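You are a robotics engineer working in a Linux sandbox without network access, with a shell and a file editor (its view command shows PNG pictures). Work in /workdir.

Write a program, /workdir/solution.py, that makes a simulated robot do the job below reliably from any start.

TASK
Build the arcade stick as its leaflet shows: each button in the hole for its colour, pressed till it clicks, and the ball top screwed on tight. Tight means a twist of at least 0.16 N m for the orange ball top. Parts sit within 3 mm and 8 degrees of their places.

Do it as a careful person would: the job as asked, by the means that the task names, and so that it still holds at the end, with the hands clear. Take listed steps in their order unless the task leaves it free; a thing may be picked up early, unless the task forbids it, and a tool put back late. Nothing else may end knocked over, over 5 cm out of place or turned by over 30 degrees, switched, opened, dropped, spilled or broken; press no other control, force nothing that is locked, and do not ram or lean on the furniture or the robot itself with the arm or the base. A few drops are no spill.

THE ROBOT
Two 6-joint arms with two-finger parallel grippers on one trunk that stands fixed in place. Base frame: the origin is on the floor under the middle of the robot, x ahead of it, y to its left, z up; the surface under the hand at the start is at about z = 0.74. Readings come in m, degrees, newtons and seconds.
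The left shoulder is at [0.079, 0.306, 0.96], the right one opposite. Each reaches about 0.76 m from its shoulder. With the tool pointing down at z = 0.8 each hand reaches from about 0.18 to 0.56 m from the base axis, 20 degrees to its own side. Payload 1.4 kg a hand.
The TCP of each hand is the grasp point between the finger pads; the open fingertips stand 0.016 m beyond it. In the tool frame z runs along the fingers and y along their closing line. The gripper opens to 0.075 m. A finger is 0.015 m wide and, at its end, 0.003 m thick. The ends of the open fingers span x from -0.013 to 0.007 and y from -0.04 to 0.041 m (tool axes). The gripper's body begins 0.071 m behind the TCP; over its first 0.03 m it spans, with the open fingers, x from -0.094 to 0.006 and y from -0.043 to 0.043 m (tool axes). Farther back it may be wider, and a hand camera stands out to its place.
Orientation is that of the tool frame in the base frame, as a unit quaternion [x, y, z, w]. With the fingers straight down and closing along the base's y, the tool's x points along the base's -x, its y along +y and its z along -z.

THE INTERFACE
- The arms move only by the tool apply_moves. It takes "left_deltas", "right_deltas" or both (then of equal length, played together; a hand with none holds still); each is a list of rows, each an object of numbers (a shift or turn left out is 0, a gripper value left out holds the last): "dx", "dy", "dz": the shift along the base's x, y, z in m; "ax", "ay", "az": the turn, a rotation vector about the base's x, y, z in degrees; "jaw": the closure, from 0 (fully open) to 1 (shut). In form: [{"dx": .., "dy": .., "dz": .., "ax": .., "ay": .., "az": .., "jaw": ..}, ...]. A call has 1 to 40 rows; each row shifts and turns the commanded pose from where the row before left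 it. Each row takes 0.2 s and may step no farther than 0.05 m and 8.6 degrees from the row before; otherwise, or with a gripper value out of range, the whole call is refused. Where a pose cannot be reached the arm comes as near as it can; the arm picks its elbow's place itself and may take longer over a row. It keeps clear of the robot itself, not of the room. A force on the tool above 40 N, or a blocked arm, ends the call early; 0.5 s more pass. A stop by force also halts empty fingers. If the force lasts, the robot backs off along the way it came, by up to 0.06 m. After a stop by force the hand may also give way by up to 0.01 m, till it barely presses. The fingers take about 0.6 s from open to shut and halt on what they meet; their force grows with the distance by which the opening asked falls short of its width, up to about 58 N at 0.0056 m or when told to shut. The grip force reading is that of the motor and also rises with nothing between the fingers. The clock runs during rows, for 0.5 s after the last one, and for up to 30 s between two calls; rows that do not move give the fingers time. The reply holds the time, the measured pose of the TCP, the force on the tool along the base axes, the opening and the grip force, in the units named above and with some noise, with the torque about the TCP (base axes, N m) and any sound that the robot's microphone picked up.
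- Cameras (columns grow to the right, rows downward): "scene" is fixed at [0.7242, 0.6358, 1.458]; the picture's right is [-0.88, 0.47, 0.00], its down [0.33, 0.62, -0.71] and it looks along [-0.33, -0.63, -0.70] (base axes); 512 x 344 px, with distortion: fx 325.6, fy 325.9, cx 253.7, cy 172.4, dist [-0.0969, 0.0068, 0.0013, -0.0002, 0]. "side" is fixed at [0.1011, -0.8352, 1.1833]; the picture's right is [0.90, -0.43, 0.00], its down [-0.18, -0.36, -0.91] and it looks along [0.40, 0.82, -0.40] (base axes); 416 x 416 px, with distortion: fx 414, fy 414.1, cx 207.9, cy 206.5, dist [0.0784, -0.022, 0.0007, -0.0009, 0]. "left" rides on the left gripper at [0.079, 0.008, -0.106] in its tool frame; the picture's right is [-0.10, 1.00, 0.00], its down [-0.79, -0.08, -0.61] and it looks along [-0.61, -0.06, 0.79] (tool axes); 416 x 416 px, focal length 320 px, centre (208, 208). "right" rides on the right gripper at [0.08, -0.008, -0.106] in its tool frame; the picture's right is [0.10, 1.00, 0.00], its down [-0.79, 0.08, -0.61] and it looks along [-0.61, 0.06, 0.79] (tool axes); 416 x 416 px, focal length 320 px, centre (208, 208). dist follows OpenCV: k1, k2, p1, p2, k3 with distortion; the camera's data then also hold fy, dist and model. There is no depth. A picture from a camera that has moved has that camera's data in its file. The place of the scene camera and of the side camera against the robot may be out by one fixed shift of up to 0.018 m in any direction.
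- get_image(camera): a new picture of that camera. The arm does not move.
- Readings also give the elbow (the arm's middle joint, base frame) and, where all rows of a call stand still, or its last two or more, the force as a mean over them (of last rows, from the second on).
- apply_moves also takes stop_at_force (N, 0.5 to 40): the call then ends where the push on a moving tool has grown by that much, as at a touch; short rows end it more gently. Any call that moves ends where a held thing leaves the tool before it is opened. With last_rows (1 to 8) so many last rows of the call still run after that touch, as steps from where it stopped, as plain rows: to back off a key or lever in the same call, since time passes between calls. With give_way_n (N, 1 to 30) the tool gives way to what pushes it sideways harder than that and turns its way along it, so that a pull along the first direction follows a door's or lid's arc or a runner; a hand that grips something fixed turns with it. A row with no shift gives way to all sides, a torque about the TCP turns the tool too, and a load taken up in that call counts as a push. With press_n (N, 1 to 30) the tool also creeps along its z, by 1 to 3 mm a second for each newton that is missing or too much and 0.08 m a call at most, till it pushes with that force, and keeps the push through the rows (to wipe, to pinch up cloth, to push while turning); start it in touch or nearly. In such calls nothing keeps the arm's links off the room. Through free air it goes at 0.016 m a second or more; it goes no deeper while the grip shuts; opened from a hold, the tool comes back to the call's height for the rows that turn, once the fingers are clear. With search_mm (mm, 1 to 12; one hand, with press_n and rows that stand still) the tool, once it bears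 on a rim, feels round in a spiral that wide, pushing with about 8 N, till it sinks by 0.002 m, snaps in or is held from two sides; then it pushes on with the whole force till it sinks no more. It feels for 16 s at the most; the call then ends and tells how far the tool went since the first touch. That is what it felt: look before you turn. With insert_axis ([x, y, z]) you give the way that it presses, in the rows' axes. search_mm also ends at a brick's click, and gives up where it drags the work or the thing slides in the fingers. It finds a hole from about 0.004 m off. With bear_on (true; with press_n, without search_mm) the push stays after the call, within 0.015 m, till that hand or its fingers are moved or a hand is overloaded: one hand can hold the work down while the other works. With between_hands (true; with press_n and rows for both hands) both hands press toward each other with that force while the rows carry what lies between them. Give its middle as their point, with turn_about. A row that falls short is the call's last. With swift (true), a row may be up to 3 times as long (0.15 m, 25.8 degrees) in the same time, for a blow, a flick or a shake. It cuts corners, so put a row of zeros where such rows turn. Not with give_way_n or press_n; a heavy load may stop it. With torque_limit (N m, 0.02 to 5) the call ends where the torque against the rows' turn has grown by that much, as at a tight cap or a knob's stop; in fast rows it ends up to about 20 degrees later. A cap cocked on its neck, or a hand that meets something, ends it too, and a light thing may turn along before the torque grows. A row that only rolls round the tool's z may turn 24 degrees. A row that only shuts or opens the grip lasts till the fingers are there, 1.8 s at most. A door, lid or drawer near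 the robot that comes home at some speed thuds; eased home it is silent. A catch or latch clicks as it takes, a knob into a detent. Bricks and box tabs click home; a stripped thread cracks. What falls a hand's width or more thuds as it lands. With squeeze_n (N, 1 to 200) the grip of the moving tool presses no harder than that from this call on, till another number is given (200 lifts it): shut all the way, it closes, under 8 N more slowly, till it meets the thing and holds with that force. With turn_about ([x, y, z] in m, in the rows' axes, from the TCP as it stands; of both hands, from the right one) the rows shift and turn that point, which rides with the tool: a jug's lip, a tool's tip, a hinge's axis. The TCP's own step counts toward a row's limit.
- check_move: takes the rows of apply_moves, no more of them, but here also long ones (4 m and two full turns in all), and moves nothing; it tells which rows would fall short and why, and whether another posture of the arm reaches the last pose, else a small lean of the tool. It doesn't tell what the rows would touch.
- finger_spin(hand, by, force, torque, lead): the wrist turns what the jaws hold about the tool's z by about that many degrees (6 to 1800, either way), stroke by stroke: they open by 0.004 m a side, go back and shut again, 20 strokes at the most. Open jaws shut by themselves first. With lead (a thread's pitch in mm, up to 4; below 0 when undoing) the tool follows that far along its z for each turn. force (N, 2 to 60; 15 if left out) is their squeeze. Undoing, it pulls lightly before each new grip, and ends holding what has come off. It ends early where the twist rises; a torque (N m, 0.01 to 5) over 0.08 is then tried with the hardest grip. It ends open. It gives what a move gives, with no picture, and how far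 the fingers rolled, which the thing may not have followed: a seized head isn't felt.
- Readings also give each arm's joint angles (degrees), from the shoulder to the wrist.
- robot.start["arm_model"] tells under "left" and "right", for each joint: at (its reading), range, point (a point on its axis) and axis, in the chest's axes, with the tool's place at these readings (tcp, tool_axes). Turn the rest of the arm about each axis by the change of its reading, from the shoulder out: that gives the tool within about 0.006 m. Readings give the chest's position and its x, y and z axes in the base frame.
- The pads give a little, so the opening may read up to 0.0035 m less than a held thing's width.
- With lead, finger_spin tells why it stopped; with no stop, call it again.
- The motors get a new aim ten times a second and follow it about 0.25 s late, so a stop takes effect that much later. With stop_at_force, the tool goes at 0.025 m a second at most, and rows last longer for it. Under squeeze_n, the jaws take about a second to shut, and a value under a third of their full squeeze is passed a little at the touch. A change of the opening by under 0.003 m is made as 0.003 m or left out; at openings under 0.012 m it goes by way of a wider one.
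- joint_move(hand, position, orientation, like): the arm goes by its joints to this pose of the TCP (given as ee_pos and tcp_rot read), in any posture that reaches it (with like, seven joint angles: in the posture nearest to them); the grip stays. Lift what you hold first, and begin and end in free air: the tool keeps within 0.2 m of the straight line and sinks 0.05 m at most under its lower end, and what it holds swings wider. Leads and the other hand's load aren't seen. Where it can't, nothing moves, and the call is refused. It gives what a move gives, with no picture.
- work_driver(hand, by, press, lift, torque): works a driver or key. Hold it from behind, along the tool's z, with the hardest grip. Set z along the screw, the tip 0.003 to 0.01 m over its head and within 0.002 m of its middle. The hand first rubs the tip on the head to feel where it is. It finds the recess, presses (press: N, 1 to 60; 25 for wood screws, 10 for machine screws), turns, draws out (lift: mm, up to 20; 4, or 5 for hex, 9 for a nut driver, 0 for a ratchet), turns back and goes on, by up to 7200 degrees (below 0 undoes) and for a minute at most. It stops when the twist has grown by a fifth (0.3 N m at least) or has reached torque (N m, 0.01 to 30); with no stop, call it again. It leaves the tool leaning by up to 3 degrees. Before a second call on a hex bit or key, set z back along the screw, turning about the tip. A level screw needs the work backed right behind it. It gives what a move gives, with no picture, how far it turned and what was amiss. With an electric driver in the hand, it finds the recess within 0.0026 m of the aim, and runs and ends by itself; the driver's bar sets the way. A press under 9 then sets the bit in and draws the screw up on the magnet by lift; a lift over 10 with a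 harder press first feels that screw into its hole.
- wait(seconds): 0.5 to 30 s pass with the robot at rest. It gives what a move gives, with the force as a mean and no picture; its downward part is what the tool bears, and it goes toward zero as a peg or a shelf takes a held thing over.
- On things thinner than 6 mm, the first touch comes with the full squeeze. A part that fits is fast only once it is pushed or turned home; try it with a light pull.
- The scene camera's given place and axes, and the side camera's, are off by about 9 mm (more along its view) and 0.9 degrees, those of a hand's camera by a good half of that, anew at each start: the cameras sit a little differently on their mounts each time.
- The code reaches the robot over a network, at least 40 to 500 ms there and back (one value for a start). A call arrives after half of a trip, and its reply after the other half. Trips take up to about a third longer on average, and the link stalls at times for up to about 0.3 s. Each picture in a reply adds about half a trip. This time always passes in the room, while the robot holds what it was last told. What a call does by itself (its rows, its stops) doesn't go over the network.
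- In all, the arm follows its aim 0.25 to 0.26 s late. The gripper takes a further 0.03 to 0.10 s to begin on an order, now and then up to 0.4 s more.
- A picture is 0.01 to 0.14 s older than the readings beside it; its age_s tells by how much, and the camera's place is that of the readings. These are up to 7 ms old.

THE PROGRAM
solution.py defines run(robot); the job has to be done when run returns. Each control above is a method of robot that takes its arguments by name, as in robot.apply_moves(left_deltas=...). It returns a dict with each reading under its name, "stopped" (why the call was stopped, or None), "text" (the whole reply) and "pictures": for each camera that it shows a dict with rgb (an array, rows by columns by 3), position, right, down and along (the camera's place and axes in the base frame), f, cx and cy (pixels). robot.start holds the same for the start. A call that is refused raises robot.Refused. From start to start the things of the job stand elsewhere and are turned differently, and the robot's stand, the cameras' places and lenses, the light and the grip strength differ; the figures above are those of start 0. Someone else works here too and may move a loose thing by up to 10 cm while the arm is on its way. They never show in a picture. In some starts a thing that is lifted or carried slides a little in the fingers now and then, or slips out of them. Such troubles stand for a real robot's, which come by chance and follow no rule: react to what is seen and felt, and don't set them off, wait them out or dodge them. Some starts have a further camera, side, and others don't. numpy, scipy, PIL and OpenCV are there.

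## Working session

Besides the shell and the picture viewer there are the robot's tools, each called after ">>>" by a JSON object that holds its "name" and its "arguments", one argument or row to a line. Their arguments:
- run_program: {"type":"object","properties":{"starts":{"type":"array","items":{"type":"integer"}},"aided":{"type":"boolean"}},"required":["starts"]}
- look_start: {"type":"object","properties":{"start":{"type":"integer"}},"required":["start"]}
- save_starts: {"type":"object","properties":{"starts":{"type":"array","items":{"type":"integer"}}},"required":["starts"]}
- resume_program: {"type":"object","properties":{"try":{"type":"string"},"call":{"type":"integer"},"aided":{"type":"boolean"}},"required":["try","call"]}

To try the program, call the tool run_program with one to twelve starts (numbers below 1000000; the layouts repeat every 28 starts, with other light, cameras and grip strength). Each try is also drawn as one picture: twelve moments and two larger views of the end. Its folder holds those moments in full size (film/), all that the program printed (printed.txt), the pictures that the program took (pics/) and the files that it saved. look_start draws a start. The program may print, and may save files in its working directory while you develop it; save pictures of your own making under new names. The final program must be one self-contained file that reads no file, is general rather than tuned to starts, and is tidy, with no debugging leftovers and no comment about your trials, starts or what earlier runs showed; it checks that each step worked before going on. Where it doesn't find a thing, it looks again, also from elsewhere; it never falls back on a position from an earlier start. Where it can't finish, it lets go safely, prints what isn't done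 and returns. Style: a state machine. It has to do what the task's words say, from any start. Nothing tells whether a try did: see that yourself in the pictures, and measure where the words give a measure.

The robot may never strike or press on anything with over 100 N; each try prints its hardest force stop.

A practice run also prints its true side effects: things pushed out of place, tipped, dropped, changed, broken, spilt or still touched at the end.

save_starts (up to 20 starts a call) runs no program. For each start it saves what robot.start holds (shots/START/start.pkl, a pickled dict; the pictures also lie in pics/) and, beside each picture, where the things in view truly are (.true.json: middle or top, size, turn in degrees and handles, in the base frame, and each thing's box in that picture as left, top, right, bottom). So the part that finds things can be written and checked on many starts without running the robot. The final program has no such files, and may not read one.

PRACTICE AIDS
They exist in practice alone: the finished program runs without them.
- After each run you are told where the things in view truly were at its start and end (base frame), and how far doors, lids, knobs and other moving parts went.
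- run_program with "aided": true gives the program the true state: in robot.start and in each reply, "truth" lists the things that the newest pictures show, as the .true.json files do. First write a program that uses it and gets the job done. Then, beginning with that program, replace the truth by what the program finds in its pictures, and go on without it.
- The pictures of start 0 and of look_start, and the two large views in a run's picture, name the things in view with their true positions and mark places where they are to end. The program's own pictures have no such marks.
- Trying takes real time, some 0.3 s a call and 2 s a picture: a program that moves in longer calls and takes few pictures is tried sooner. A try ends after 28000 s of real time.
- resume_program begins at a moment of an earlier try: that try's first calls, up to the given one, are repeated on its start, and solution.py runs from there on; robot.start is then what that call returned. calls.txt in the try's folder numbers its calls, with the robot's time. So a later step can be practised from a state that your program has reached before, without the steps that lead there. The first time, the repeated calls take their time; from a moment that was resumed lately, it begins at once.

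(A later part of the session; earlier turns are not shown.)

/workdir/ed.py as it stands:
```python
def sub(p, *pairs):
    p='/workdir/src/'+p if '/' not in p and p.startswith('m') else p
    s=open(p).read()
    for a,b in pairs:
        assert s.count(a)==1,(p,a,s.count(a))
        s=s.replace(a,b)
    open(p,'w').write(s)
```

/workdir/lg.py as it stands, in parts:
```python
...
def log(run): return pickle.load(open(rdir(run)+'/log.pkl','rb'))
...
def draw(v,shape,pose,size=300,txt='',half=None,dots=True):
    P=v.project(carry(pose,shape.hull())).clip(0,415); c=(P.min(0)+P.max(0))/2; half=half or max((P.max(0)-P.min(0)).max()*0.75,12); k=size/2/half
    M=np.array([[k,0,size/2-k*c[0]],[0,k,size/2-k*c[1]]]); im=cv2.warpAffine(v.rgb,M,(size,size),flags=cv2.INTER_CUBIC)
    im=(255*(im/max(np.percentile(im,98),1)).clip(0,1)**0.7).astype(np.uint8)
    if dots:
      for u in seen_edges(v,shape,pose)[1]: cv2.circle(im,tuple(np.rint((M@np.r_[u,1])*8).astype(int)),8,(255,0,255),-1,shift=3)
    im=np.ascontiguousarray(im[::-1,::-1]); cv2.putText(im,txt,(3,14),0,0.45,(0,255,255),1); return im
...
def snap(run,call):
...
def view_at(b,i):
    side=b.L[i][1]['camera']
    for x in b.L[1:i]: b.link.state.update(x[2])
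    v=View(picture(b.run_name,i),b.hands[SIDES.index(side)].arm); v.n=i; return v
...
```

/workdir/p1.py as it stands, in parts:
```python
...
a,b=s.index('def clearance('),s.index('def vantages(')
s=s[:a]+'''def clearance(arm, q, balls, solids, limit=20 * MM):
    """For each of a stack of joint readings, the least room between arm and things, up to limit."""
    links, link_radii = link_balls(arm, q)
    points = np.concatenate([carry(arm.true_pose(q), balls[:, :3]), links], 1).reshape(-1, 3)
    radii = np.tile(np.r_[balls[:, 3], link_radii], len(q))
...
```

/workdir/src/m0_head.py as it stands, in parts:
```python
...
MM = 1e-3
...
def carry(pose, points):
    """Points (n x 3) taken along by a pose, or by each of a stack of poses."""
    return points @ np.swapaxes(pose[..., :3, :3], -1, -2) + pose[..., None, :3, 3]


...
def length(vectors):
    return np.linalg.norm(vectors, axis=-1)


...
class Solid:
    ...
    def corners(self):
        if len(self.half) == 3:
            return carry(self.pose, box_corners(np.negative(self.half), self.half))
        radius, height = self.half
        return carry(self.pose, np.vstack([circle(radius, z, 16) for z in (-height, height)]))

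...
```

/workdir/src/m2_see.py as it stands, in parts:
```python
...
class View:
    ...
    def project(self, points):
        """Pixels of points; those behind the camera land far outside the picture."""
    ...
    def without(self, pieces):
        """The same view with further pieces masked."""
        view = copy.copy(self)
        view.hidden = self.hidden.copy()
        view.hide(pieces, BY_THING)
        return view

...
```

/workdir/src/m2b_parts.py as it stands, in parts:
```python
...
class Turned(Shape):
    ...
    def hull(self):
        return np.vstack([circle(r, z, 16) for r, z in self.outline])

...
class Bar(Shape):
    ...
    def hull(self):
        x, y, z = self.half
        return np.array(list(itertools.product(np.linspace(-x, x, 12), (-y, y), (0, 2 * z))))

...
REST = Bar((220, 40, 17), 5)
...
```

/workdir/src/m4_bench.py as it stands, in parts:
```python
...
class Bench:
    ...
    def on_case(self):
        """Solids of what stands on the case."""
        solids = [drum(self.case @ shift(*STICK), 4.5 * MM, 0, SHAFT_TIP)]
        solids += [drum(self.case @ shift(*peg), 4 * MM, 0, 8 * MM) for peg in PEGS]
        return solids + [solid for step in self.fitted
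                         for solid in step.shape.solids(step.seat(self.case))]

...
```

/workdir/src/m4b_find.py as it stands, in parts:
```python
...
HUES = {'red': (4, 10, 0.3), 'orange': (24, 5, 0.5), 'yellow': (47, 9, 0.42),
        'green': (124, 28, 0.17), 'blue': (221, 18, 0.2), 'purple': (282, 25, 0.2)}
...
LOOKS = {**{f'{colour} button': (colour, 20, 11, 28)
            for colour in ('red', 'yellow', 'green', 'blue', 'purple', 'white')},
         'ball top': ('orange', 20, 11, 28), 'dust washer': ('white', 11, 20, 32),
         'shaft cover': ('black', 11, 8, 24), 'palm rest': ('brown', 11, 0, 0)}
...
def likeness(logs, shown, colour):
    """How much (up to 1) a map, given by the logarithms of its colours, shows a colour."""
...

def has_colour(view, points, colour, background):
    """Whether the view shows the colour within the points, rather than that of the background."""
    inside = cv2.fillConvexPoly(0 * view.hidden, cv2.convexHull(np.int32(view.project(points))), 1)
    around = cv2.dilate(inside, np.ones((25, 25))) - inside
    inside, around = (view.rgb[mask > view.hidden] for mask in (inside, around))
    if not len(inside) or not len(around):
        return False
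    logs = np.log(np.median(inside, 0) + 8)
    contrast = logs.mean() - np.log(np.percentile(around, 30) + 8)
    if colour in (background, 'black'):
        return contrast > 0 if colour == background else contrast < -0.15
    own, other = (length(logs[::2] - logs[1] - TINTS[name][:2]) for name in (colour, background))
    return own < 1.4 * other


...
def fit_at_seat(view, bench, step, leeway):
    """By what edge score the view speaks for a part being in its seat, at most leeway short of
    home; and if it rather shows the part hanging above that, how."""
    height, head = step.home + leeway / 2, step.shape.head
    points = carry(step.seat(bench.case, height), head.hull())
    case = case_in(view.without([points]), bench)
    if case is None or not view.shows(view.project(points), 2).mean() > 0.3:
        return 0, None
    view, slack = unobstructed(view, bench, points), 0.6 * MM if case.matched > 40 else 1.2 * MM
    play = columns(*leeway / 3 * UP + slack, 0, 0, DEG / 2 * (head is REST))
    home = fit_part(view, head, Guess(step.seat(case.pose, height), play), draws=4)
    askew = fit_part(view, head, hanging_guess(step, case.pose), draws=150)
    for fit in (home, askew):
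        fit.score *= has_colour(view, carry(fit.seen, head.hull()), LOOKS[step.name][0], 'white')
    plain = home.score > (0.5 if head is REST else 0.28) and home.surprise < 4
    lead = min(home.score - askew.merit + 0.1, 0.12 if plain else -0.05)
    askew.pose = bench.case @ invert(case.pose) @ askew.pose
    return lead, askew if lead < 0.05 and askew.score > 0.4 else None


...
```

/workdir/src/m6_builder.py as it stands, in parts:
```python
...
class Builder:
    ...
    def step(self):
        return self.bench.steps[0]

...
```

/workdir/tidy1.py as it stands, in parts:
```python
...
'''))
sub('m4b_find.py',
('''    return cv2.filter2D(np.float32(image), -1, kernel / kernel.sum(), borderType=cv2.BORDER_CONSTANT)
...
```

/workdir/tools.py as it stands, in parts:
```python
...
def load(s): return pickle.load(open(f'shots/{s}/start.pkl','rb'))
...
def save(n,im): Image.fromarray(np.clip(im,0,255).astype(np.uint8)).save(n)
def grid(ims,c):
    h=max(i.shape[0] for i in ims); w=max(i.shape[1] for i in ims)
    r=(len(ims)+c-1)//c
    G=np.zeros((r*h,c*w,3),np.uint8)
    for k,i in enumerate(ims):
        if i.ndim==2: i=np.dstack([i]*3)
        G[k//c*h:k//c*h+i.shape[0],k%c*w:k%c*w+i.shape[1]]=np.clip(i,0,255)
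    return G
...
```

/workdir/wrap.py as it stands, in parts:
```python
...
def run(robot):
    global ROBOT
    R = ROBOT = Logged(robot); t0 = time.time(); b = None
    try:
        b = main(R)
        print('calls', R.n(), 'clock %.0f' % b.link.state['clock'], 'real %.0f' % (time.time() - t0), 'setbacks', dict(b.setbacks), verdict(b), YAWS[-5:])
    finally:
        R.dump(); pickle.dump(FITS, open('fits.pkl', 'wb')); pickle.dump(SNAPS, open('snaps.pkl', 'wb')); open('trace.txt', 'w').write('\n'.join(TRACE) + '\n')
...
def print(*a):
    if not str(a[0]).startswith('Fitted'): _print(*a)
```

```bash
cd /workdir && cat src/m6_builder.py; cat t83.py | head -40; cat lg.py
```

```text
# ---------------------------------------------------------------------------------------------
# The state machine

ROUGH_SPREAD = np.array([20 * MM, 20 * MM, 0, 0, 0, 4 * DEG])    # of a first guess at the case
ROUGH_DOUBT = columns(*ROUGH_SPREAD)
MOST_SETBACKS = 9          # in one step
AWKWARD = 9                # the cost of a hold from which on it may pay to slide the case
MOST_SLIDES = 3            # in one step
MOST_SHIFT, MOST_SWING = 41 * MM, 18 * DEG      # of the case, from where it stood


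def levelled(case):
    return shift(*case[:2, 3], TABLE + CASE_HEIGHT) @ turn('z', bearing(case[:3, 0]))


def most_typical(fits):
    """Of several fits to one part, the one that the others bear out best."""
    axes = np.array([carry(fit.pose, np.outer([0, 30 * MM], UP)).ravel() for fit in fits])
    return fits[(length(axes[:, None] - axes) @ [fit.score ** 2 for fit in fits]).argmin()]


class Builder:
    """Each state is a method that returns the next state."""

    def __init__(self, robot):
        self.link, self.bench = Link(robot), Bench()
        self.hands = [Hand(Arm(self.link, side), self.bench) for side in SIDES]
        self.hand = self.hands[0]          # the one at work
        self.views, self.surveys = [], 0
        self.home = None                   # where the case stood before it was slid
        self.part = self.transfer = self.focus = None
        self.touched = False               # whether the step's part has been brought to its seat
        self.setbacks, self.insertions, self.slides = Counter(), Counter(), Counter()

    def run(self):
        state = self.look_around
        while state:
            state = self.attempt(state)

    def attempt(self, state):
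        try:
            return state()
        except (Setback, self.link.robot.Refused, ValueError, cv2.error) as setback:
            print(f'Setback: {setback}.')
            self.setbacks[self.progress] += 1
            return self.recover if self.setbacks[self.progress] <= MOST_SETBACKS else self.finish

    @property
    def progress(self):
        return len(self.bench.fitted)

    @property
    def step(self):
        return self.bench.steps[0]

    @property
    def arms(self):
        """The arms, the one at work first."""
        return [hand.arm for hand in sorted(self.hands, key=lambda hand: hand is not self.hand)]

    def use(self, arm):
        """Puts an arm to work, with the other out of its way."""
        for hand in self.hands:
            if hand.arm is not arm:
                hand.park()
        self.hand = next(hand for hand in self.hands if hand.arm is arm)
        return self.hand

    def hand_for(self, place):
        """The hand that is to look at a place."""
        return self.use(min(self.arms, key=lambda arm: length((place - arm.chain.base)[:2])
                            + 0.06 * (arm is not self.hand.arm)))

    # -- getting to know the scene

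    def look_around(self):
        swing = (0, 12, -10)[self.surveys % 3]
        self.views = [view for arm in self.arms for view in self.use(arm).survey(swing)]
        self.surveys += 1
        return self.find_case

    def sees_case(self, pose):
        """Looks closely for the case near a pose, and notes it if the printed rings bear it out."""
        self.bench.case, steps = pose, []
        least_matched, least_share = 180 - 4 * self.progress, 0.7 - 0.012 * self.progress
        for view in self.hand_for(pose[:3, 3]).views_of(pose[:3, 3], 0.27, 4):
            fit = fit_case(view, Guess(pose, ROUGH_DOUBT))
            if fit and fit.matched > least_matched and fit.share > least_share:
                moved = length(carry(fit.pose, RING_MIDDLES) - carry(pose, RING_MIDDLES)).max()
                if self.bench.terrain and moved < 2 * MM:
                    return True
                steps.append(step_between(pose, levelled(fit.pose)))
                self.views.append(view)
                if not view.arm.calibrated:
                    break
        if steps:
            self.bench.case = levelled(displaced(pose, np.median(steps, 0)))
        return bool(steps)

    def find_case(self):
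        self.hand.park()
        fixed = [View(self.link.call('get_image', camera=name)['pictures'][name])
                 for name in ('scene', 'side') if name in self.link.robot.start['pictures']]
        if self.bench.case is not None and self.sees_case(self.bench.case):
            return self.calibrate
        if any(map(self.sees_case, case_candidates(fixed + self.views)[:5])):
            return self.calibrate
        self.bench.case = None
        raise Setback('the case is not to be seen')

    def calibrate(self):
        """Has each arm look at the case from many postures, and fits its errors to what it sees."""
        for arm in self.arms:
            rough, earlier = self.bench.case, [view for view in self.views if view.arm is arm]
            close = list(self.use(arm).views_of(rough[:3, 3], 0.2, 3 if arm.calibrated else 7))
            self.views += close
            if arm.calibrated:
                continue
            spread = ROUGH_SPREAD * (1e-3 if any(other.calibrated for other in self.arms) else 1)
            arm.sightings, arm.finger_fit = [], fit_fingers(arm, close + earlier[::4])
            for view in close + earlier:
                view.relocate()
                doubt = ROUGH_DOUBT / (1 + len(arm.sightings)) ** 2
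                sighting = sight_case(view, Guess(self.bench.case, doubt))
                if sighting:
                    arm.sightings.append(sighting)
                    self.bench.case = arm.calibrate(rough, spread)
            if not arm.calibrated:
                raise Setback(f'the {arm.side} arm cannot be calibrated')
            arm.gains = white_balance(close, self.bench)
        for view in self.views:
            view.relocate()
        return self.take_stock

    def take_stock(self):
        bench = self.bench
        bench.loose, bench.terrain = [], None
        find_parts(self.views, bench, bench.missing(), habit=0.1)
        bench.terrain = Terrain(self.views, bench)
        if bench.rack is None:
            washers = (part.guess.pose for part in bench.loose if part.shape is WASHER)
            bench.rack = next(washers, None)
        return self.choose

    # -- fetching a part

    def choose(self):
        if not self.bench.steps:
            return self.finish
        seat = self.step.seat(self.bench.case)[:3, 3]
        parts = [part for part in self.bench.loose if part.name == self.step.name]
        if not parts:
            self.focus = seat
            raise Setback(f'the {self.step.name} is not to be seen')
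        self.part = min(parts, key=lambda part: length(part.place - seat))
        self.focus = self.part.place
        return self.plan if self.part.studied else self.study

    def study(self):
        """Looks at the part from several sides, to see just how it lies."""
        part, shape = self.part, self.part.shape
        nearest, yaw = 0.14 + shape.hull()[:, 0].max(), bearing(part.guess.pose[:3, 0])
        count = 4 if shape is BALL else 2
        views = list(self.hand_for(part.place).views_of(part.place, nearest, count))
        fit = examine(views, self.bench, shape, part.place[:2], yaw, 0.04, part)
        if fit is None or fit.score < 0.35:
            self.bench.loose.remove(part)
            raise Setback(f'the {part.name} is not where it was seen')
        foot = -part.guess.pose[:3, 2]
        part.guess, part.studied = fit, True
        if shape is WASHER and on_rails(fit.pose):
            self.bench.rack = fit.pose = along_rails(views, fit.pose)
        if shape is REST and shows_underside(views, fit.pose):
            fit.pose = fit.pose @ shift(z=shape.height) @ turn('x', np.pi)
        if shape is BALL:
            axis = -find_hole(views, self.bench, part.place, foot)
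            turned = turn('z', bearing(axis)) @ turn('y', np.arctan2(length(axis[:2]), axis[2]))
            fit.pose = shape.resting(shift(*part.place) @ turned @ shift(*-shape.middle),
                                     ground(self.bench, part.place[:2]))
        return self.plan

    def plan(self):
        bench, step, part = self.bench, self.step, self.part
        if self.slides[self.progress] < MOST_SLIDES and self.awkward_steps():
            self.slides[self.progress] += 1
            return self.make_room
        tilt = tilt_of(part.guess.pose)
        self.transfer = plan_transfer(
            self.arms, step, part.guess.pose, step.seat(bench.case, step.release),
            lambda: spots_for(bench, part, lying=tilt > 45 * DEG), bench.solids(part),
            direct=part.shape is not BALL or tilt < DEG)
        if self.transfer.cost == np.inf:
            bench.loose.remove(part)
            raise Setback(f'the {part.name} is out of reach')
        return self.pick

    def awkwardness(self, step, bench):
        """The cost of the harder end of a step: taking its part, or holding it at its seat."""
        part = self.part if step is self.step else next(
            (part for part in bench.loose if part.name == step.name), None)
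        poses = [step.seat(bench.case, step.release)] + ([part.guess.pose] if part else [])
        return max(min((holding_costs(arm, step.shape, pose, bench.solids(part))[0]
                        + grasp_costs(arm, step.shape)).min() for arm in self.arms)
                   for pose in poses)

    def awkward_steps(self):
        """The steps for which the case had better stand elsewhere. It is best slid by its bare
        shaft, and never by the ball, so the steps after the cover are thought of in time."""
        steps = {COVER: self.bench.steps, REST: []}.get(self.step.shape, [self.step])
        return [step for step in steps if self.awkwardness(step, self.bench) > AWKWARD]

    def make_room(self):
        """Slides the case a little, if that brings a part or its seat within reach."""
        bench, steps = self.bench, self.awkward_steps()
        self.home = bench.case if self.home is None else self.home

        def cost(way):
            moved = bench.with_case(dragged(bench.case, way))
            step = step_between(self.home, moved.case)
            gap = min(moved.case_solid().distance(carry(part.guess.pose, part.shape.hull())).min()
                      for part in bench.loose)
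            too_far = length(step[:3]) > MOST_SHIFT or length(step[3:]) > MOST_SWING
            if way.any() and (too_far or gap < 6 * MM):
                return np.inf
            return (sum(min(self.awkwardness(step, moved), 30) for step in steps)
                    + length(way) / (20 * MM) + (2 + 6 * max(1 - gap / (20 * MM), 0)) * way.any())

        ways = np.vstack([np.zeros(3)] + [circle(far * MM, 0, 18) for far in (8, 18, 28, 38)])
        way = min(ways, key=cost)
        covered = self.step.shape in (WASHER, BALL)
        height, beyond = (38 * MM, 12 * MM) if covered else (24 * MM, 6 * MM)
        handle = carry(bench.case, np.r_[STICK, height][None])[0]
        touch = plan_touch(self.arms, handle, beyond, SHAFT_OPENING, bench.solids())
        if not way.any() or touch is None:
            self.slides[self.progress] = MOST_SLIDES
            return self.plan
        self.use(touch[0]).drag(touch[1], way)
        bench.case = dragged(bench.case, way)
        return self.plan if self.sees_case(bench.case) else self.look_around

    def pick(self):
        self.use(self.transfer.arm).take(self.part, self.transfer.take)
        return self.bring if self.transfer.spot is None else self.hand_over

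    def hand_over(self):
        """Sets the part down where it can be taken in a better way."""
        tool = plan_delivery(self.hand.arm, self.hand.part, self.transfer.spot, self.bench.solids())
        if tool is None:
            return self.put_aside
        self.hand.set_down(tool)
        return self.choose

    def put_aside(self):
        hand, bench = self.hand, self.bench
        for lying in (False, True):
            spots = spots_for(bench, hand.part, lying)
            tool = plan_delivery(hand.arm, hand.part, spots, bench.solids())
            if tool is not None:
                hand.set_down(tool)
                return self.reassess
        raise Setback(f'there is no place for the {hand.part.name}')

    # -- fitting it

    def bring(self):
        hand, step = self.hand, self.step
        seat = step.seat(self.bench.case, step.release)
        tool = plan_delivery(hand.arm, hand.part, seat, self.bench.solids(), step.care)
        if self.insertions[hand.part] >= 2 and step.shape is BALL:
            hand.try_other_foot()
        if tool is None or self.insertions[hand.part] >= 2:
            return self.put_aside
        self.insertions[hand.part] += 1
        self.focus, self.touched = seat[:3, 3], True
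        hand.insert(step, tool)
        return self.inspect

    def seated(self, leeway, evidence=0.0):
        """Whether the views, on top of the evidence given, speak for the part being in its seat.
        If it is seen askew there, it is noted as loose."""
        step, fits = self.step, []
        for view in itertools.chain([self.hand.look()], self.views_of_seat()):
            lead, askew = fit_at_seat(view, self.bench, step, leeway)
            evidence += lead
            if evidence > 0.08:
                break
            fits += filter(None, [askew])
        if evidence <= 0 and len(fits) > 1 and step.shape is not BALL:
            self.bench.loose.append(Part(step.name, step.shape, most_typical(fits), studied=True))
        return evidence > 0

    def views_of_seat(self):
        place = self.step.seat(self.bench.case)[:3, 3]
        yield from self.hand_for(place).views_of(place, 0.17, 3)

    def inspect(self):
        if not self.seated(self.step.leeway):
            raise Setback(f'the {self.step.name} is not in its seat')
        return self.secure

    def secure(self):
        ways = {BIG_BUTTON: self.press, SMALL_BUTTON: self.press, BALL: self.screw}
        return ways.get(self.step.shape, self.tick_off)

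    def press(self):
        step = self.step
        cap = step.seat(self.bench.case)[:3, 3] + (step.shape.height + MM) * UP
        touch = plan_touch(self.arms, cap, FINGERTIP, 0, self.bench.solids())
        if touch is None or not self.use(touch[0]).press(touch[1]):
            raise Setback(f'the {step.name} has not clicked')
        return self.tick_off

    def screw(self):
        step = self.step
        centre = step.seat(self.bench.case, (step.home + step.release) / 2)[:3, 3] + BALL.middle
        plan = plan_stroke(self.arms, centre, BALL_OPENING, self.bench.solids())
        if plan is None:
            raise Setback('no arm can turn the ball top')
        self.use(plan[0]).screw(plan[1])
        if not self.seated(0):
            raise Setback('the ball top is not down on the shaft')
        return self.tick_off

    def tick_off(self):
        print(f'Fitted: {self.step.name}.')
        self.bench.fitted.append(self.step)
        self.touched = False
        for hand in self.hands:
            hand.target, hand.arm.shunned = None, []
        return self.choose

    # -- when something has gone wrong

    def recover(self):
        """Gets the hand clear, and sees to it that the next try is made in another posture."""
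        hand = self.hand
        if hand.part and hand.has_lost():
            self.focus = hand.arm.pose[:3, 3]
        elif hand.target is not None:
            hand.arm.shunned.append(hand.target)
        hand.target = None
        hand.get_clear()
        return self.bring if hand.part else self.reassess

    def reassess(self):
        bench = self.bench
        if bench.terrain is None or bench.case is None or not self.sees_case(bench.case):
            return self.look_around
        return self.search

    def search(self):
        """Looks for a missing part: in its seat, round the place of the trouble, all over."""
        bench, step = self.bench, self.step
        if self.touched and step.name in bench.missing() and self.seated(step.leeway, -0.1):
            return self.secure
        if step.name in bench.missing():
            focus = np.r_[self.focus[:2], ground(bench, self.focus[:2])]
            views = list(self.hand_for(focus).views_of(focus, 0.28, 4))
            find_parts(views, bench, bench.missing(), habit=0.04)
        return self.look_around if step.name in bench.missing() else self.choose

    def finish(self):
        """Sets down what is held, gets the hands out of the way and tells what is not done."""
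        for action in (self.put_aside, self.put_aside, self.hand.lay_down):
            self.attempt(self.hand.get_clear)
            if self.hand.part is None:
                break
            self.attempt(action)
        for hand in self.hands:
            self.attempt(hand.park)
        left = ', '.join(step.name for step in self.bench.steps)
        print(f'Not done: {left}.' if left else 'The arcade stick is built.')


def run(robot):
    Builder(robot).run()
# colour statistics over saved runs: cast by wood, votes for the true parts with and without cast
from lg import *
import multiprocessing as mp
def name_of(t):
    n = t['name']
    return n.replace('small ', '').replace('arcade ', '') if 'button' in n else next((k for k in ('shaft cover', 'dust washer', 'ball top', 'palm rest') if k in n), None)
def survey(run):
    S=pickle.load(open(rdir(run)+'/snaps.pkl','rb'))
    c=min(k[0] for k in S if k[1]=='choose')
    b=snap(run,c); L=b.L
    V=[view_at(b,i) for i in range(1,c+1) if L[i][0]=='get_image' and L[i][1]['camera'] in SIDES]
    T={}
    for x in L[:c+1]:
        for t in x[2].get('truth') or []:
            if name_of(t): T[name_of(t),tuple(np.round(np.array(t['centre'][:2])/0.01))]=t
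    return b,V,list(T.values())
def one(run):
    try: b,V,T=survey(run)
    except Exception as e: return run,None
    bench=b.bench; out={}
    P=map_at(TABLE); near=(beyond_case(bench,MAP_POINTS)>0.015)&(beyond_case(bench,MAP_POINTS)<0.15)&(MAP_POINTS[...,0]>0.2)&(MAP_POINTS[...,0]<0.66)
    top=map_at(TABLE+CASE_HEIGHT)[beyond_case(bench,MAP_POINTS)<-0.005]
    for h in b.hands:
        vs=[v for v in V if v.arm is h.arm]
        w=colour_cast(vs,bench,P[near][::5])+LIT_WOOD
        logs=np.vstack([log_colours(v,top[None])[0][v.shows(v.project(top),3)] for v in vs])
        c=np.median(logs-logs[:,1:2],0)+np.median(logs[:,1])
        cols=[]
        for t in T:
            n=name_of(t)
            if n=='palm rest': continue
            p=np.array(t['centre'])+np.r_[0,0,0.006*('button' in n)]
            pts=p+circle(0.008 if 'button' in n or 'ball' in n else 0.014 if 'washer' in n else 0.002,0,12)
            for v in vs:
                if in_sight(v,pts,bench).all(): cols.append((n,length(p-v.eye),np.median(log_colours(v,pts[None])[0],0)))
        out[h.arm.side]=(w,c,cols)
    return run,out
if __name__=='__main__':
    runs=[os.path.basename(r) for k in ('034','035','038','044','045') for r in sorted(glob.glob('/workdir/runs/%s_*'%k))]
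    with mp.Pool(2) as p: R=p.map(one,runs,1)
from dev import *
import json
SHARED = STEPS + [BIG_BUTTON, SMALL_BUTTON, COVER, WASHER, BALL, REST, BIG_BUTTON.head, SMALL_BUTTON.head, BOARD]
def rdir(run):
    run=str(run); return sorted(glob.glob('/workdir/runs/%s*'%run if '_' not in run else '/workdir/runs/'+run))[0]
def log(run): return pickle.load(open(rdir(run)+'/log.pkl','rb'))
def extra(r): return [l.split('; the commanded')[0] for l in r['text'].split('\n') if not l.startswith(('clock','left_','right_','chest')) and 'joints allow' not in l]
import functools,os
@functools.cache
def picmap(run):
    F=sorted((f for f in glob.glob(rdir(run)+'/pics/*.png') if not os.path.basename(f).startswith('000')),key=lambda f:int(os.path.basename(f).split('_')[0]))
    N=[int(l.split()[0]) for l in open(rdir(run)+'/calls.txt') if 'get_image' in l]
    return dict(zip(N[::-1],F[::-1]))
def picture(run,i):
    f=picmap(run)[i]; return dict(json.load(open(f[:-3]+'json')),rgb=cv2.imread(f)[...,::-1].copy())
def pics(run,idx,k=1,crop=None,cols=4,name='v/a.png',gamma=0.7):
    ims=[]
    for i in idx:
        im=picture(run,i)['rgb']
        if crop: im=im[crop[1]:crop[3],crop[0]:crop[2]]
        im=(255*(up(im,k)/255.).clip(0,1)**gamma).astype(np.uint8); cv2.putText(im,str(i),(4,16),0,0.6,(255,255,0),2); ims.append(im)
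    save(name,grid(ims,cols))
class FakeArm:
    def __init__(s,m): s.m=m
    def mount(s): return s.m
def fits(run,a=0,b=10**6):
    F=[d for d in pickle.load(open(rdir(run)+'/fits.pkl','rb')) if a<=d['i']<=b]; P={}
    for d in F:
        P.setdefault(d['i'],None); P[d['i']]=P[d['i']] or picture(run,d['i'])
        v=View(P[d['i']]); v.pose=d['pose']; v.opening=d['opening']; v.arm=FakeArm(invert(d['tool'])@d['pose'])
        v.hide((carry(d['tool'],p) for p in hand_pieces(v.opening)),1); d['view']=v; d['shape']=SHARED[d['shape']]
    return F
def draw(v,shape,pose,size=300,txt='',half=None,dots=True):
    P=v.project(carry(pose,shape.hull())).clip(0,415); c=(P.min(0)+P.max(0))/2; half=half or max((P.max(0)-P.min(0)).max()*0.75,12); k=size/2/half
    M=np.array([[k,0,size/2-k*c[0]],[0,k,size/2-k*c[1]]]); im=cv2.warpAffine(v.rgb,M,(size,size),flags=cv2.INTER_CUBIC)
    im=(255*(im/max(np.percentile(im,98),1)).clip(0,1)**0.7).astype(np.uint8)
    if dots:
      for u in seen_edges(v,shape,pose)[1]: cv2.circle(im,tuple(np.rint((M@np.r_[u,1])*8).astype(int)),8,(255,0,255),-1,shift=3)
    im=np.ascontiguousarray(im[::-1,::-1]); cv2.putText(im,txt,(3,14),0,0.45,(0,255,255),1); return im
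def showfits(F,size=220,cols=7,name='v/a.png',**k):
    save(name,grid([draw(d['view'],d['shape'],d['seen'],size,'%d %s s%.2f u%.1f'%(d['i'],d['state'][:4],d['score'],d['surprise']),**k) for d in F],cols))
import io
class Up(pickle.Unpickler):
    def persistent_load(s,k): return s.link if k=='link' else getattr(C,k) if isinstance(k,str) else SHARED[k]
def thaw(b,link): u=Up(io.BytesIO(b)); u.link=link; return u.load()
def snap(run,call):
    "the builder at the last snapshot at or before the call"
    S=pickle.load(open(rdir(run)+'/snaps.pkl','rb')); L=log(run); link=Link(Fake(L[0][2]))
    key=[k for k in S if k[0]!='terrain' and k[0]<=call][-1]
    for x in L[1:key[0]+1]: link.state.update(x[2])
    b=Builder.__new__(Builder); b.__dict__.update(thaw(S[key],link))
    if b.bench.terrain is not None: b.bench.terrain=thaw(S['terrain',b.bench.terrain],link); t=b.bench.terrain; t.bounds=np.r_[MAP_CORNER,TABLE]+np.outer([0,2*CELL],t.field.shape)
    if b.bench.rack is not None and b.bench.rack.ndim==1: b.bench.rack=shift(*b.bench.rack)
    for h in b.hands:
        h.arm.chain=Chain(L[0][2],h.arm.side); h.arm.__dict__.setdefault('gains',np.ones(3)); h.arm.__dict__.setdefault('picture_offset',np.zeros(3)); h.__dict__.setdefault('target',None)
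    b.L,b.run_name=L,run; return b
def view_at(b,i):
    side=b.L[i][1]['camera']
    for x in b.L[1:i]: b.link.state.update(x[2])
    v=View(picture(b.run_name,i),b.hands[SIDES.index(side)].arm); v.n=i; return v
if __name__=='__main__':
    cmd,run,a,b=sys.argv[1],sys.argv[2],int(sys.argv[3]),int(sys.argv[4])
    if cmd=='fits':
        F=fits(run,a,b); best={}
        for d in F:
            if d['i'] not in best or d['score']>best[d['i']]['score']: best[d['i']]=d
        showfits(F if len(F)<=14 else list(best.values())[:28])
    if cmd=='pics': pics(run,[i for i in range(a,b+1) if i in picmap(run)][:12])
    if cmd=='calls':
        L=log(run); off=int(sys.argv[5]) if len(sys.argv)>5 else 0
        for i in range(a,b+1):
            n,k,r=L[i-off]
            if n=='apply_moves':
                h='left' if 'left_deltas' in k else 'right'; rows=k[h+'_deltas']
                print(i,h[0],len(rows),'d',np.round([1e3*sum(x[c] for x in rows) for c in ('dx','dy','dz')],1),'jaw %.2f'%rows[0]['jaw'] if 'jaw' in rows[0] else '','p',np.round(np.array(r.get(h+'_ee_pos',0))*1e3,1),'F',r.get(h+'_wrist_force'),'Tz',r.get(h+'_ft_torque',[0]*3)[2],'w %.1f'%(1e3*r.get(h+'_gripper_width',0)),*extra(r))
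            else: print(i,n,*extra(r)[:1]*(n!='get_image'))
```

```bash
cd /workdir && cat > t101.py <<'E'
from t83 import *
O=[o for o in pickle.load(open('t99.pkl','rb')) if o['dist']<0.02]
def overflow(view,bench,step,seen,inner=3*MM,outer=8*MM):
    colour=LOOKS[step.name][0]
    points=carry(seen,step.shape.head.hull())
    view=view.without(solid.corners() for solid in bench.on_case())
    inside=cv2.fillConvexPoly(0*view.hidden,cv2.convexHull(np.int32(view.project(points))),1)
    beyond=cv2.distanceTransform(1-inside,cv2.DIST_L2,3)*length(seen[:3,3]-view.eye)/view.focal[0]
    logs=np.log(cv2.GaussianBlur(view.rgb,(0,0),1)+8); band=(beyond>inner)&(beyond<outer)&(view.hidden==0)
    if (inside>view.hidden).sum()<10 or band.sum()<10: return np.nan,0,None
    like=likeness(logs,None,colour)>0.4
    return like[band].mean(),like[inside>view.hidden].mean(),(like&band,band)
def one(run):
    out=[]
    for o in O:
        if o['run']!=run or 'white' in o['name']: continue
        b=snap(run,o['home']['i']); v=view_at(b,o['i']); v.pose=o['home']['pose']
        s,c,m=overflow(v,b.bench,b.step,o['home']['seen'])
        im=None
        if m is not None and (s>0.03)!=(o['dist']>0.01):
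            v.rgb=v.rgb.copy(); v.rgb[m[0]]=(255,0,255); im=draw(v,b.step.shape.head,o['home']['seen'],150,'%s %d %.2f'%(run[9:],o['i'],s),half=None or 2*0.017*320/length(o['home']['seen'][:3,3]-v.eye),dots=False)
        out.append((run,o['i'],o['name'],o['dist']>0.01,s,c,o['home']['score'],o['askew']['score'],im))
    return out
if __name__=='__main__':
    with mp.Pool(2) as p: R=sum(p.map(one,sorted({o['run'] for o in O}),1),[])
    for n in ('purple','red','yellow','green','blue'):
        X=np.array([r[4:6] for r in R if not r[3] and n in r[2]]); print(n,len(X),np.nanpercentile(X[:,0],[50,90,97,100]).round(2),'inside',np.nanpercentile(X[:,1],[0,5,50]).round(2))
    print([(r[0][9:],r[1],round(float(r[4]),2),round(r[6]-r[7],2)) for r in R if r[3]])
    ims=[r[8] for r in R if r[8] is not None]; print(len(ims)); save('v/a.png',grid(ims[::len(ims)//50+1],10))
E
OMP_NUM_THREADS=1 python3 t101.py
```

```text
purple 86 [0. 0. 0. 0.] inside [0.42 0.56 0.9 ]
red 145 [0. 0. 0. 0.] inside [0.6  0.74 0.96]
yellow 134 [0. 0. 0. 0.] inside [0.37 0.54 0.89]
green 163 [0.   0.   0.   0.01] inside [0.52 0.65 0.94]
blue 149 [0. 0. 0. 0.] inside [0.55 0.64 0.94]
[('60', 407, 0.26, -0.07), ('60', 419, 0.26, -0.1), ('60', 431, 0.27, -0.05), ('60', 443, 0.27, -0.12), ('60', 445, 0.26, 0.04), ('78', 261, 0.19, -0.16), ('78', 263, 0.3, -0.02), ('78', 277, 0.3, -0.07), ('78', 289, 0.3, -0.07), ('78', 301, 0.28, -0.09), ('78', 315, 0.18, -0.04), ('78', 327, 0.62, -0.48), ('78', 329, 0.22, -0.08), ('78', 343, 0.16, -0.02), ('78', 355, 0.43, -0.31), ('78', 357, 0.26, -0.04), ('78', 369, 0.3, -0.15), ('78', 371, 0.19, -0.04), ('81', 253, 0.24, -0.16), ('81', 255, 0.26, -0.19), ('81', 257, 0.29, -0.2), ('81', 260, 0.31, -0.28), ('88', 314, 0.21, -0.09), ('88', 326, 0.28, -0.0), ('88', 338, 0.28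, -0.01), ('88', 350, 0.3, -0.04), ('88', 362, 0.3, 0.02), ('88', 364, 0.3, -0.04), ('88', 366, 0.26, -0.04), ('88', 378, 0.29, -0.01), ('88', 390, 0.29, 0.02), ('88', 402, 0.17, 0.04), ('88', 414, 0.29, -0.02), ('159', 257, 0.19, -0.22), ('159', 259, 0.29, 0.02), ('159', 261, 0.33, -0.14), ('159', 263, 0.3, -0.05), ('159', 275, 0.29, -0.01), ('159', 277, 0.28, 0.05), ('159', 289, 0.33, -0.03), ('159', 291, 0.29, -0.08), ('159', 293, 0.33, -0.09), ('159', 295, 0.26, -0.0)]
0Traceback (most recent call last):
  File "/workdir/t101.py", line 29, in <module>
    ims=[r[8] for r in R if r[8] is not None]; print(len(ims)); save('v/a.png',grid(ims[::len(ims)//50+1],10))
                                                                               ~~~~^^^^^^^^^^^^^^^^^^^^^^^^^^
  File "/workdir/tools.py", line 8, in grid
    h=max(i.shape[0] for i in ims); w=max(i.shape[1] for i in ims)
ValueError: max() iterable argument is empty
```

```bash
cd /workdir && cp -r src old/src_ctx13a && python3 - <<'E'
from ed import sub
sub('m4b_find.py',
('''def has_colour(view, points, colour, background):
    """Whether the view shows the colour within the points, rather than that of the background."""
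    inside = cv2.fillConvexPoly(0 * view.hidden, cv2.convexHull(np.int32(view.project(points))), 1)
''','''def silhouette(view, points):
    return cv2.fillConvexPoly(0 * view.hidden, cv2.convexHull(np.int32(view.project(points))), 1)


def sticks_out(view, points, colour):
    """Whether the view shows a vivid colour some way outside the points, too."""
    scale = length(points[0] - view.eye) / view.focal[0]
    beyond = scale * cv2.distanceTransform(1 - silhouette(view, points), cv2.DIST_L2, 3)
    band = (beyond > 3 * MM) & (beyond < 8 * MM) & (view.hidden == 0)
    like = likeness(np.log(cv2.GaussianBlur(view.rgb, (0, 0), 1) + 8), band, colour)
    return (like[band] > 0.4).sum() > 0.08 * band.sum()


def has_colour(view, points, colour, background):
    """Whether the view shows the colour within the points, rather than that of the background."""
    inside = silhouette(view, points)
'''),
('''    height, head = step.home + leeway / 2, step.shape.head
''','''    height, head, colour = step.home + leeway / 2, step.shape.head, LOOKS[step.name][0]
'''),
('''head.hull()), LOOKS[step.name][0], 'white')
    plain = home.score > (0.5 if head is REST else 0.28) and home.surprise < 4
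''','''head.hull()), colour, 'white')
    plain = home.score > (0.5 if head is REST else 0.28) and home.surprise < 4
    if 'button' in step.name and colour in HUES:
        view = view.without(solid.corners() for solid in bench.on_case())
        plain = plain and not sticks_out(view, carry(home.seen, head.hull()), colour)
'''))
E
python3 lint.py; grep -v colour runs/045_start153/trace.txt | head -150; cat runs/045_start153/printed.txt | tail -30
```

```text
unused globals {'button_step', '_', 'run'}
unused attrs set()
unused methods set()
long [] trailing [] lines 2756 blank3 0
0-60 look_around 30s  
60-65 find_case 6s  
65-97 calibrate 27s  
97-97 choose 0s  === white button 
97-97 plan 4s  right cost 2.3 lean 0 direct
97-108 pick 10s 0.72/0.7 0.66/0.3 0.72/0.6 
108-116 bring 9s 0.52/1.3 0.52/0.6 0.52/0.4 
116-117 inspect 2s 0.75/1.1 0.72/1.9 
117-121 press 3s  
121-121 choose 0s  === purple button 
121-121 plan 4s  left cost 2.7 lean 0 direct
121-133 pick 8s 0.79/0.4 0.74/0.7 0.69/1.0 
133-141 bring 6s 0.64/1.2 0.64/0.8 0.64/0.7 
141-142 inspect 1s 0.81/1.0 0.80/2.7 
142-146 press 3s  
146-146 choose 0s  === red button 
146-146 plan 1s  right cost 2.6 lean 0 direct
146-150 pick 4s 0.24/2.7 SETBACK the red button is not where it was seen
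150-153 recover 1s  
153-155 reassess 2s  
155-165 search 9s 0.20/0.4 0.73/1.7 0.21/2.3 0.18/1.0 0.37/2.2 0.26/1.5 
165-165 choose 0s  === red button 
165-165 plan 1s  right cost 2.9 lean 0 direct
165-176 pick 6s 0.74/0.8 0.71/0.9 0.65/0.8 0.70/0.4 
176-184 bring 7s 0.46/0.8 0.46/0.4 0.46/0.4 
184-185 inspect 2s 0.71/0.9 0.77/3.7 
185-189 press 2s  
189-189 choose 0s  === yellow button 
189-189 plan 4s  left cost 22.0 lean 50 direct
189-201 pick 8s 0.60/0.6 
201-211 bring 9s 0.36/0.9 0.47/2.8 0.43/1.8 
211-212 inspect 1s 0.62/0.8 0.46/3.0 
212-216 press 3s  
216-216 choose 0s  === green button 
216-216 plan 0s  right cost 7.7 lean 35 direct
216-228 pick 8s 0.52/0.5 0.48/0.6 0.42/0.6 
228-236 bring 5s 0.56/1.3 0.57/0.5 0.57/0.4 
236-237 inspect 1s 0.55/1.5 0.55/3.5 
237-241 press 3s  
241-241 choose 0s  === blue button 
241-241 plan 1s  right cost 6.1 lean 25 direct
241-250 pick 5s 0.59/0.9 0.55/1.2 0.55/0.7 
250-258 bring 7s 0.50/1.2 0.49/0.6 0.49/0.7 
258-261 inspect 2s 0.58/0.7 0.66/3.4 0.66/1.0 0.66/3.6 
261-265 press 3s  
265-265 choose 0s  === green button 
265-265 plan 1s  right cost 2.4 lean 0 direct
265-274 pick 5s 0.66/1.6 0.67/0.6 0.62/1.7 
274-275 bring 1s  SETBACK the right arm stopped in row 11 (right hand): the held thing left the tool; the commanded pose is now the measured one
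275-278 recover 1s  
278-281 reassess 1s  
281-298 search 16s 0.26/0.8 0.33/3.3 0.26/0.7 0.24/1.9 0.78/2.1 0.30/1.0 
298-298 choose 0s  === green button 
298-298 plan 0s  right cost 2.4 lean 0 direct
298-307 pick 5s 0.80/1.1 0.80/0.8 0.74/1.2 
307-315 bring 8s 0.42/1.8 0.43/1.1 0.43/1.1 
315-316 inspect 1s 0.70/1.1 0.74/4.1 
316-320 press 2s  
320-320 choose 0s  === blue button 
320-320 plan 0s  right cost 4.8 lean 20 direct
320-329 pick 5s 0.73/1.2 0.69/0.9 0.57/0.6 
329-337 bring 6s 0.48/1.1 0.49/0.5 0.49/0.4 
337-342 inspect 5s 0.51/1.0 0.65/3.4 0.55/1.1 0.65/4.0 0.57/0.7 0.61/3.2 
342-346 press 3s  
346-346 choose 0s  === red button 
346-346 plan 1s  right cost 4.4 lean 5 direct
346-355 pick 5s 0.84/1.8 0.83/1.1 0.83/0.8 
355-373 bring 23s 0.70/0.4 0.71/0.1 0.71/0.2 0.71/0.7 0.71/0.5 0.71/0.4 
373-374 inspect 1s 0.82/1.0 0.81/3.4 
374-378 press 3s  
378-378 choose 0s  === yellow button 
378-378 plan 1s  right cost 5.6 lean 25 direct
378-389 pick 6s 0.54/1.1 0.51/1.3 0.46/0.4 0.45/1.2 
389-399 bring 11s 0.50/1.5 0.51/1.0 0.51/1.0 
399-400 inspect 1s 0.67/0.2 0.69/3.5 
400-404 press 2s  
404-404 choose 0s  === shaft cover 
404-410 study 6s 0.31/4.9 0.15/3.7 0.24/1.2 0.26/0.6 0.76/1.5 0.24/0.7 
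410-410 plan 16s  left cost 8.7 lean 52 spot
410-423 pick 8s 0.86/1.5 0.65/1.8 0.80/0.7 0.74/1.5 0.80/0.8 
423-424 hand_over 2s  SETBACK the left arm stopped in row 28 (left hand): the held thing left the tool; the commanded pose is now the measured one
424-427 recover 1s  
427-431 reassess 4s  
431-441 search 10s 0.27/3.0 0.20/1.7 0.31/2.8 0.10/2.9 0.34/2.8 0.13/2.1 
441-441 choose 0s  === shaft cover 
441-445 study 3s -0.04/1.0 0.28/0.4 0.03/1.5 0.26/2.9 0.02/1.5 0.23/2.8 
445-445 plan 3s  left cost 1.4 lean 10 direct
445-454 pick 5s 0.58/0.8 0.71/0.6 0.71/2.1 
454-465 bring 11s 0.41/1.7 0.42/1.2 0.42/1.2 
465-466 inspect 1s 0.51/1.4 0.52/1.7 
466-466 choose 0s  === dust washer 
466-470 study 4s 0.02/1.0 0.07/0.5 0.01/1.3 0.14/0.6 -0.00/1.8 0.10/1.6 
470-470 plan 1s  left cost 12.1 lean 30 direct
470-481 pick 6s 0.79/0.9 0.74/1.3 0.78/1.2 0.80/0.7 
481-493 bring 20s 0.42/4.2 0.70/1.2 0.70/1.2 
493-494 inspect 1s 0.75/2.2 0.76/1.8 
494-494 choose 0s  === ball top 
494-504 study 9s 0.74/2.2 0.77/1.6 0.76/1.0 0.78/1.6 0.74/1.7 0.78/1.5 
504-504 plan 2s  left cost 12.8 lean 50 spot
504-513 pick 6s 0.73/2.2 0.68/1.1 0.64/0.5 
513-520 hand_over 7s 0.72/1.8 0.72/0.6 0.72/0.8 
520-520 choose 0s  === ball top 
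520-528 study 7s 0.90/1.4 0.76/1.2 0.91/0.6 0.90/0.9 0.82/0.6 0.76/0.9 
528-528 plan 1s  right cost 0.7 lean 0 direct
528-540 pick 9s 0.84/0.8 0.83/0.9 0.70/2.4 
540-552 bring 19s 0.60/0.8 0.59/0.3 0.59/0.2 
552-553 inspect 0s 0.83/1.3 0.83/1.1 
605    stop stopped in row 14 (right hand): the torque grew by the amoun [(4.0, 0.74), (-59.0, 0.828)]
612    stop stopped in row 4 (right hand): the torque grew by the amount [(4.0, 0.74), (-57.0, 0.828)]
619    stop stopped in row 4 (right hand): the torque grew by the amount [(4.0, 0.74), (-58.0, 0.828)]
553-623 screw 89s 0.83/1.2 0.83/2.2 
623-623 choose 0s  === palm rest 
623-629 study 5s 0.89/0.3 0.78/0.9 
629-629 plan 11s  left cost 17.9 lean 0 spot
629-638 pick 6s 0.84/1.9 0.79/1.4 0.81/1.1 
638-644 hand_over 4s 0.71/1.4 0.72/0.7 0.72/0.7 
644-644 choose 0s  === palm rest 
644-644 plan 0s  right cost 6.4 lean 0 direct
644-655 pick 7s 0.52/0.6 0.60/2.3 0.65/0.8 
655-665 bring 13s 0.71/1.5 0.72/1.3 0.69/1.4 
665-666 inspect 0s 0.67/1.9 0.71/3.5 
666-670 finish 2s  
Setback: the red button is not where it was seen.
Setback: the right arm stopped in row 11 (right hand): the held thing left the tool; the commanded pose is now the measured one.
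Setback: the left arm stopped in row 28 (left hand): the held thing left the tool; the commanded pose is now the measured one.
The arcade stick is built.
calls 670 clock 1770 real 674 setbacks {2: 1, 6: 1, 10: 1} off: []; worst of the rest 2.9 [[-59.0], [-57.0], [-58.0]]
```

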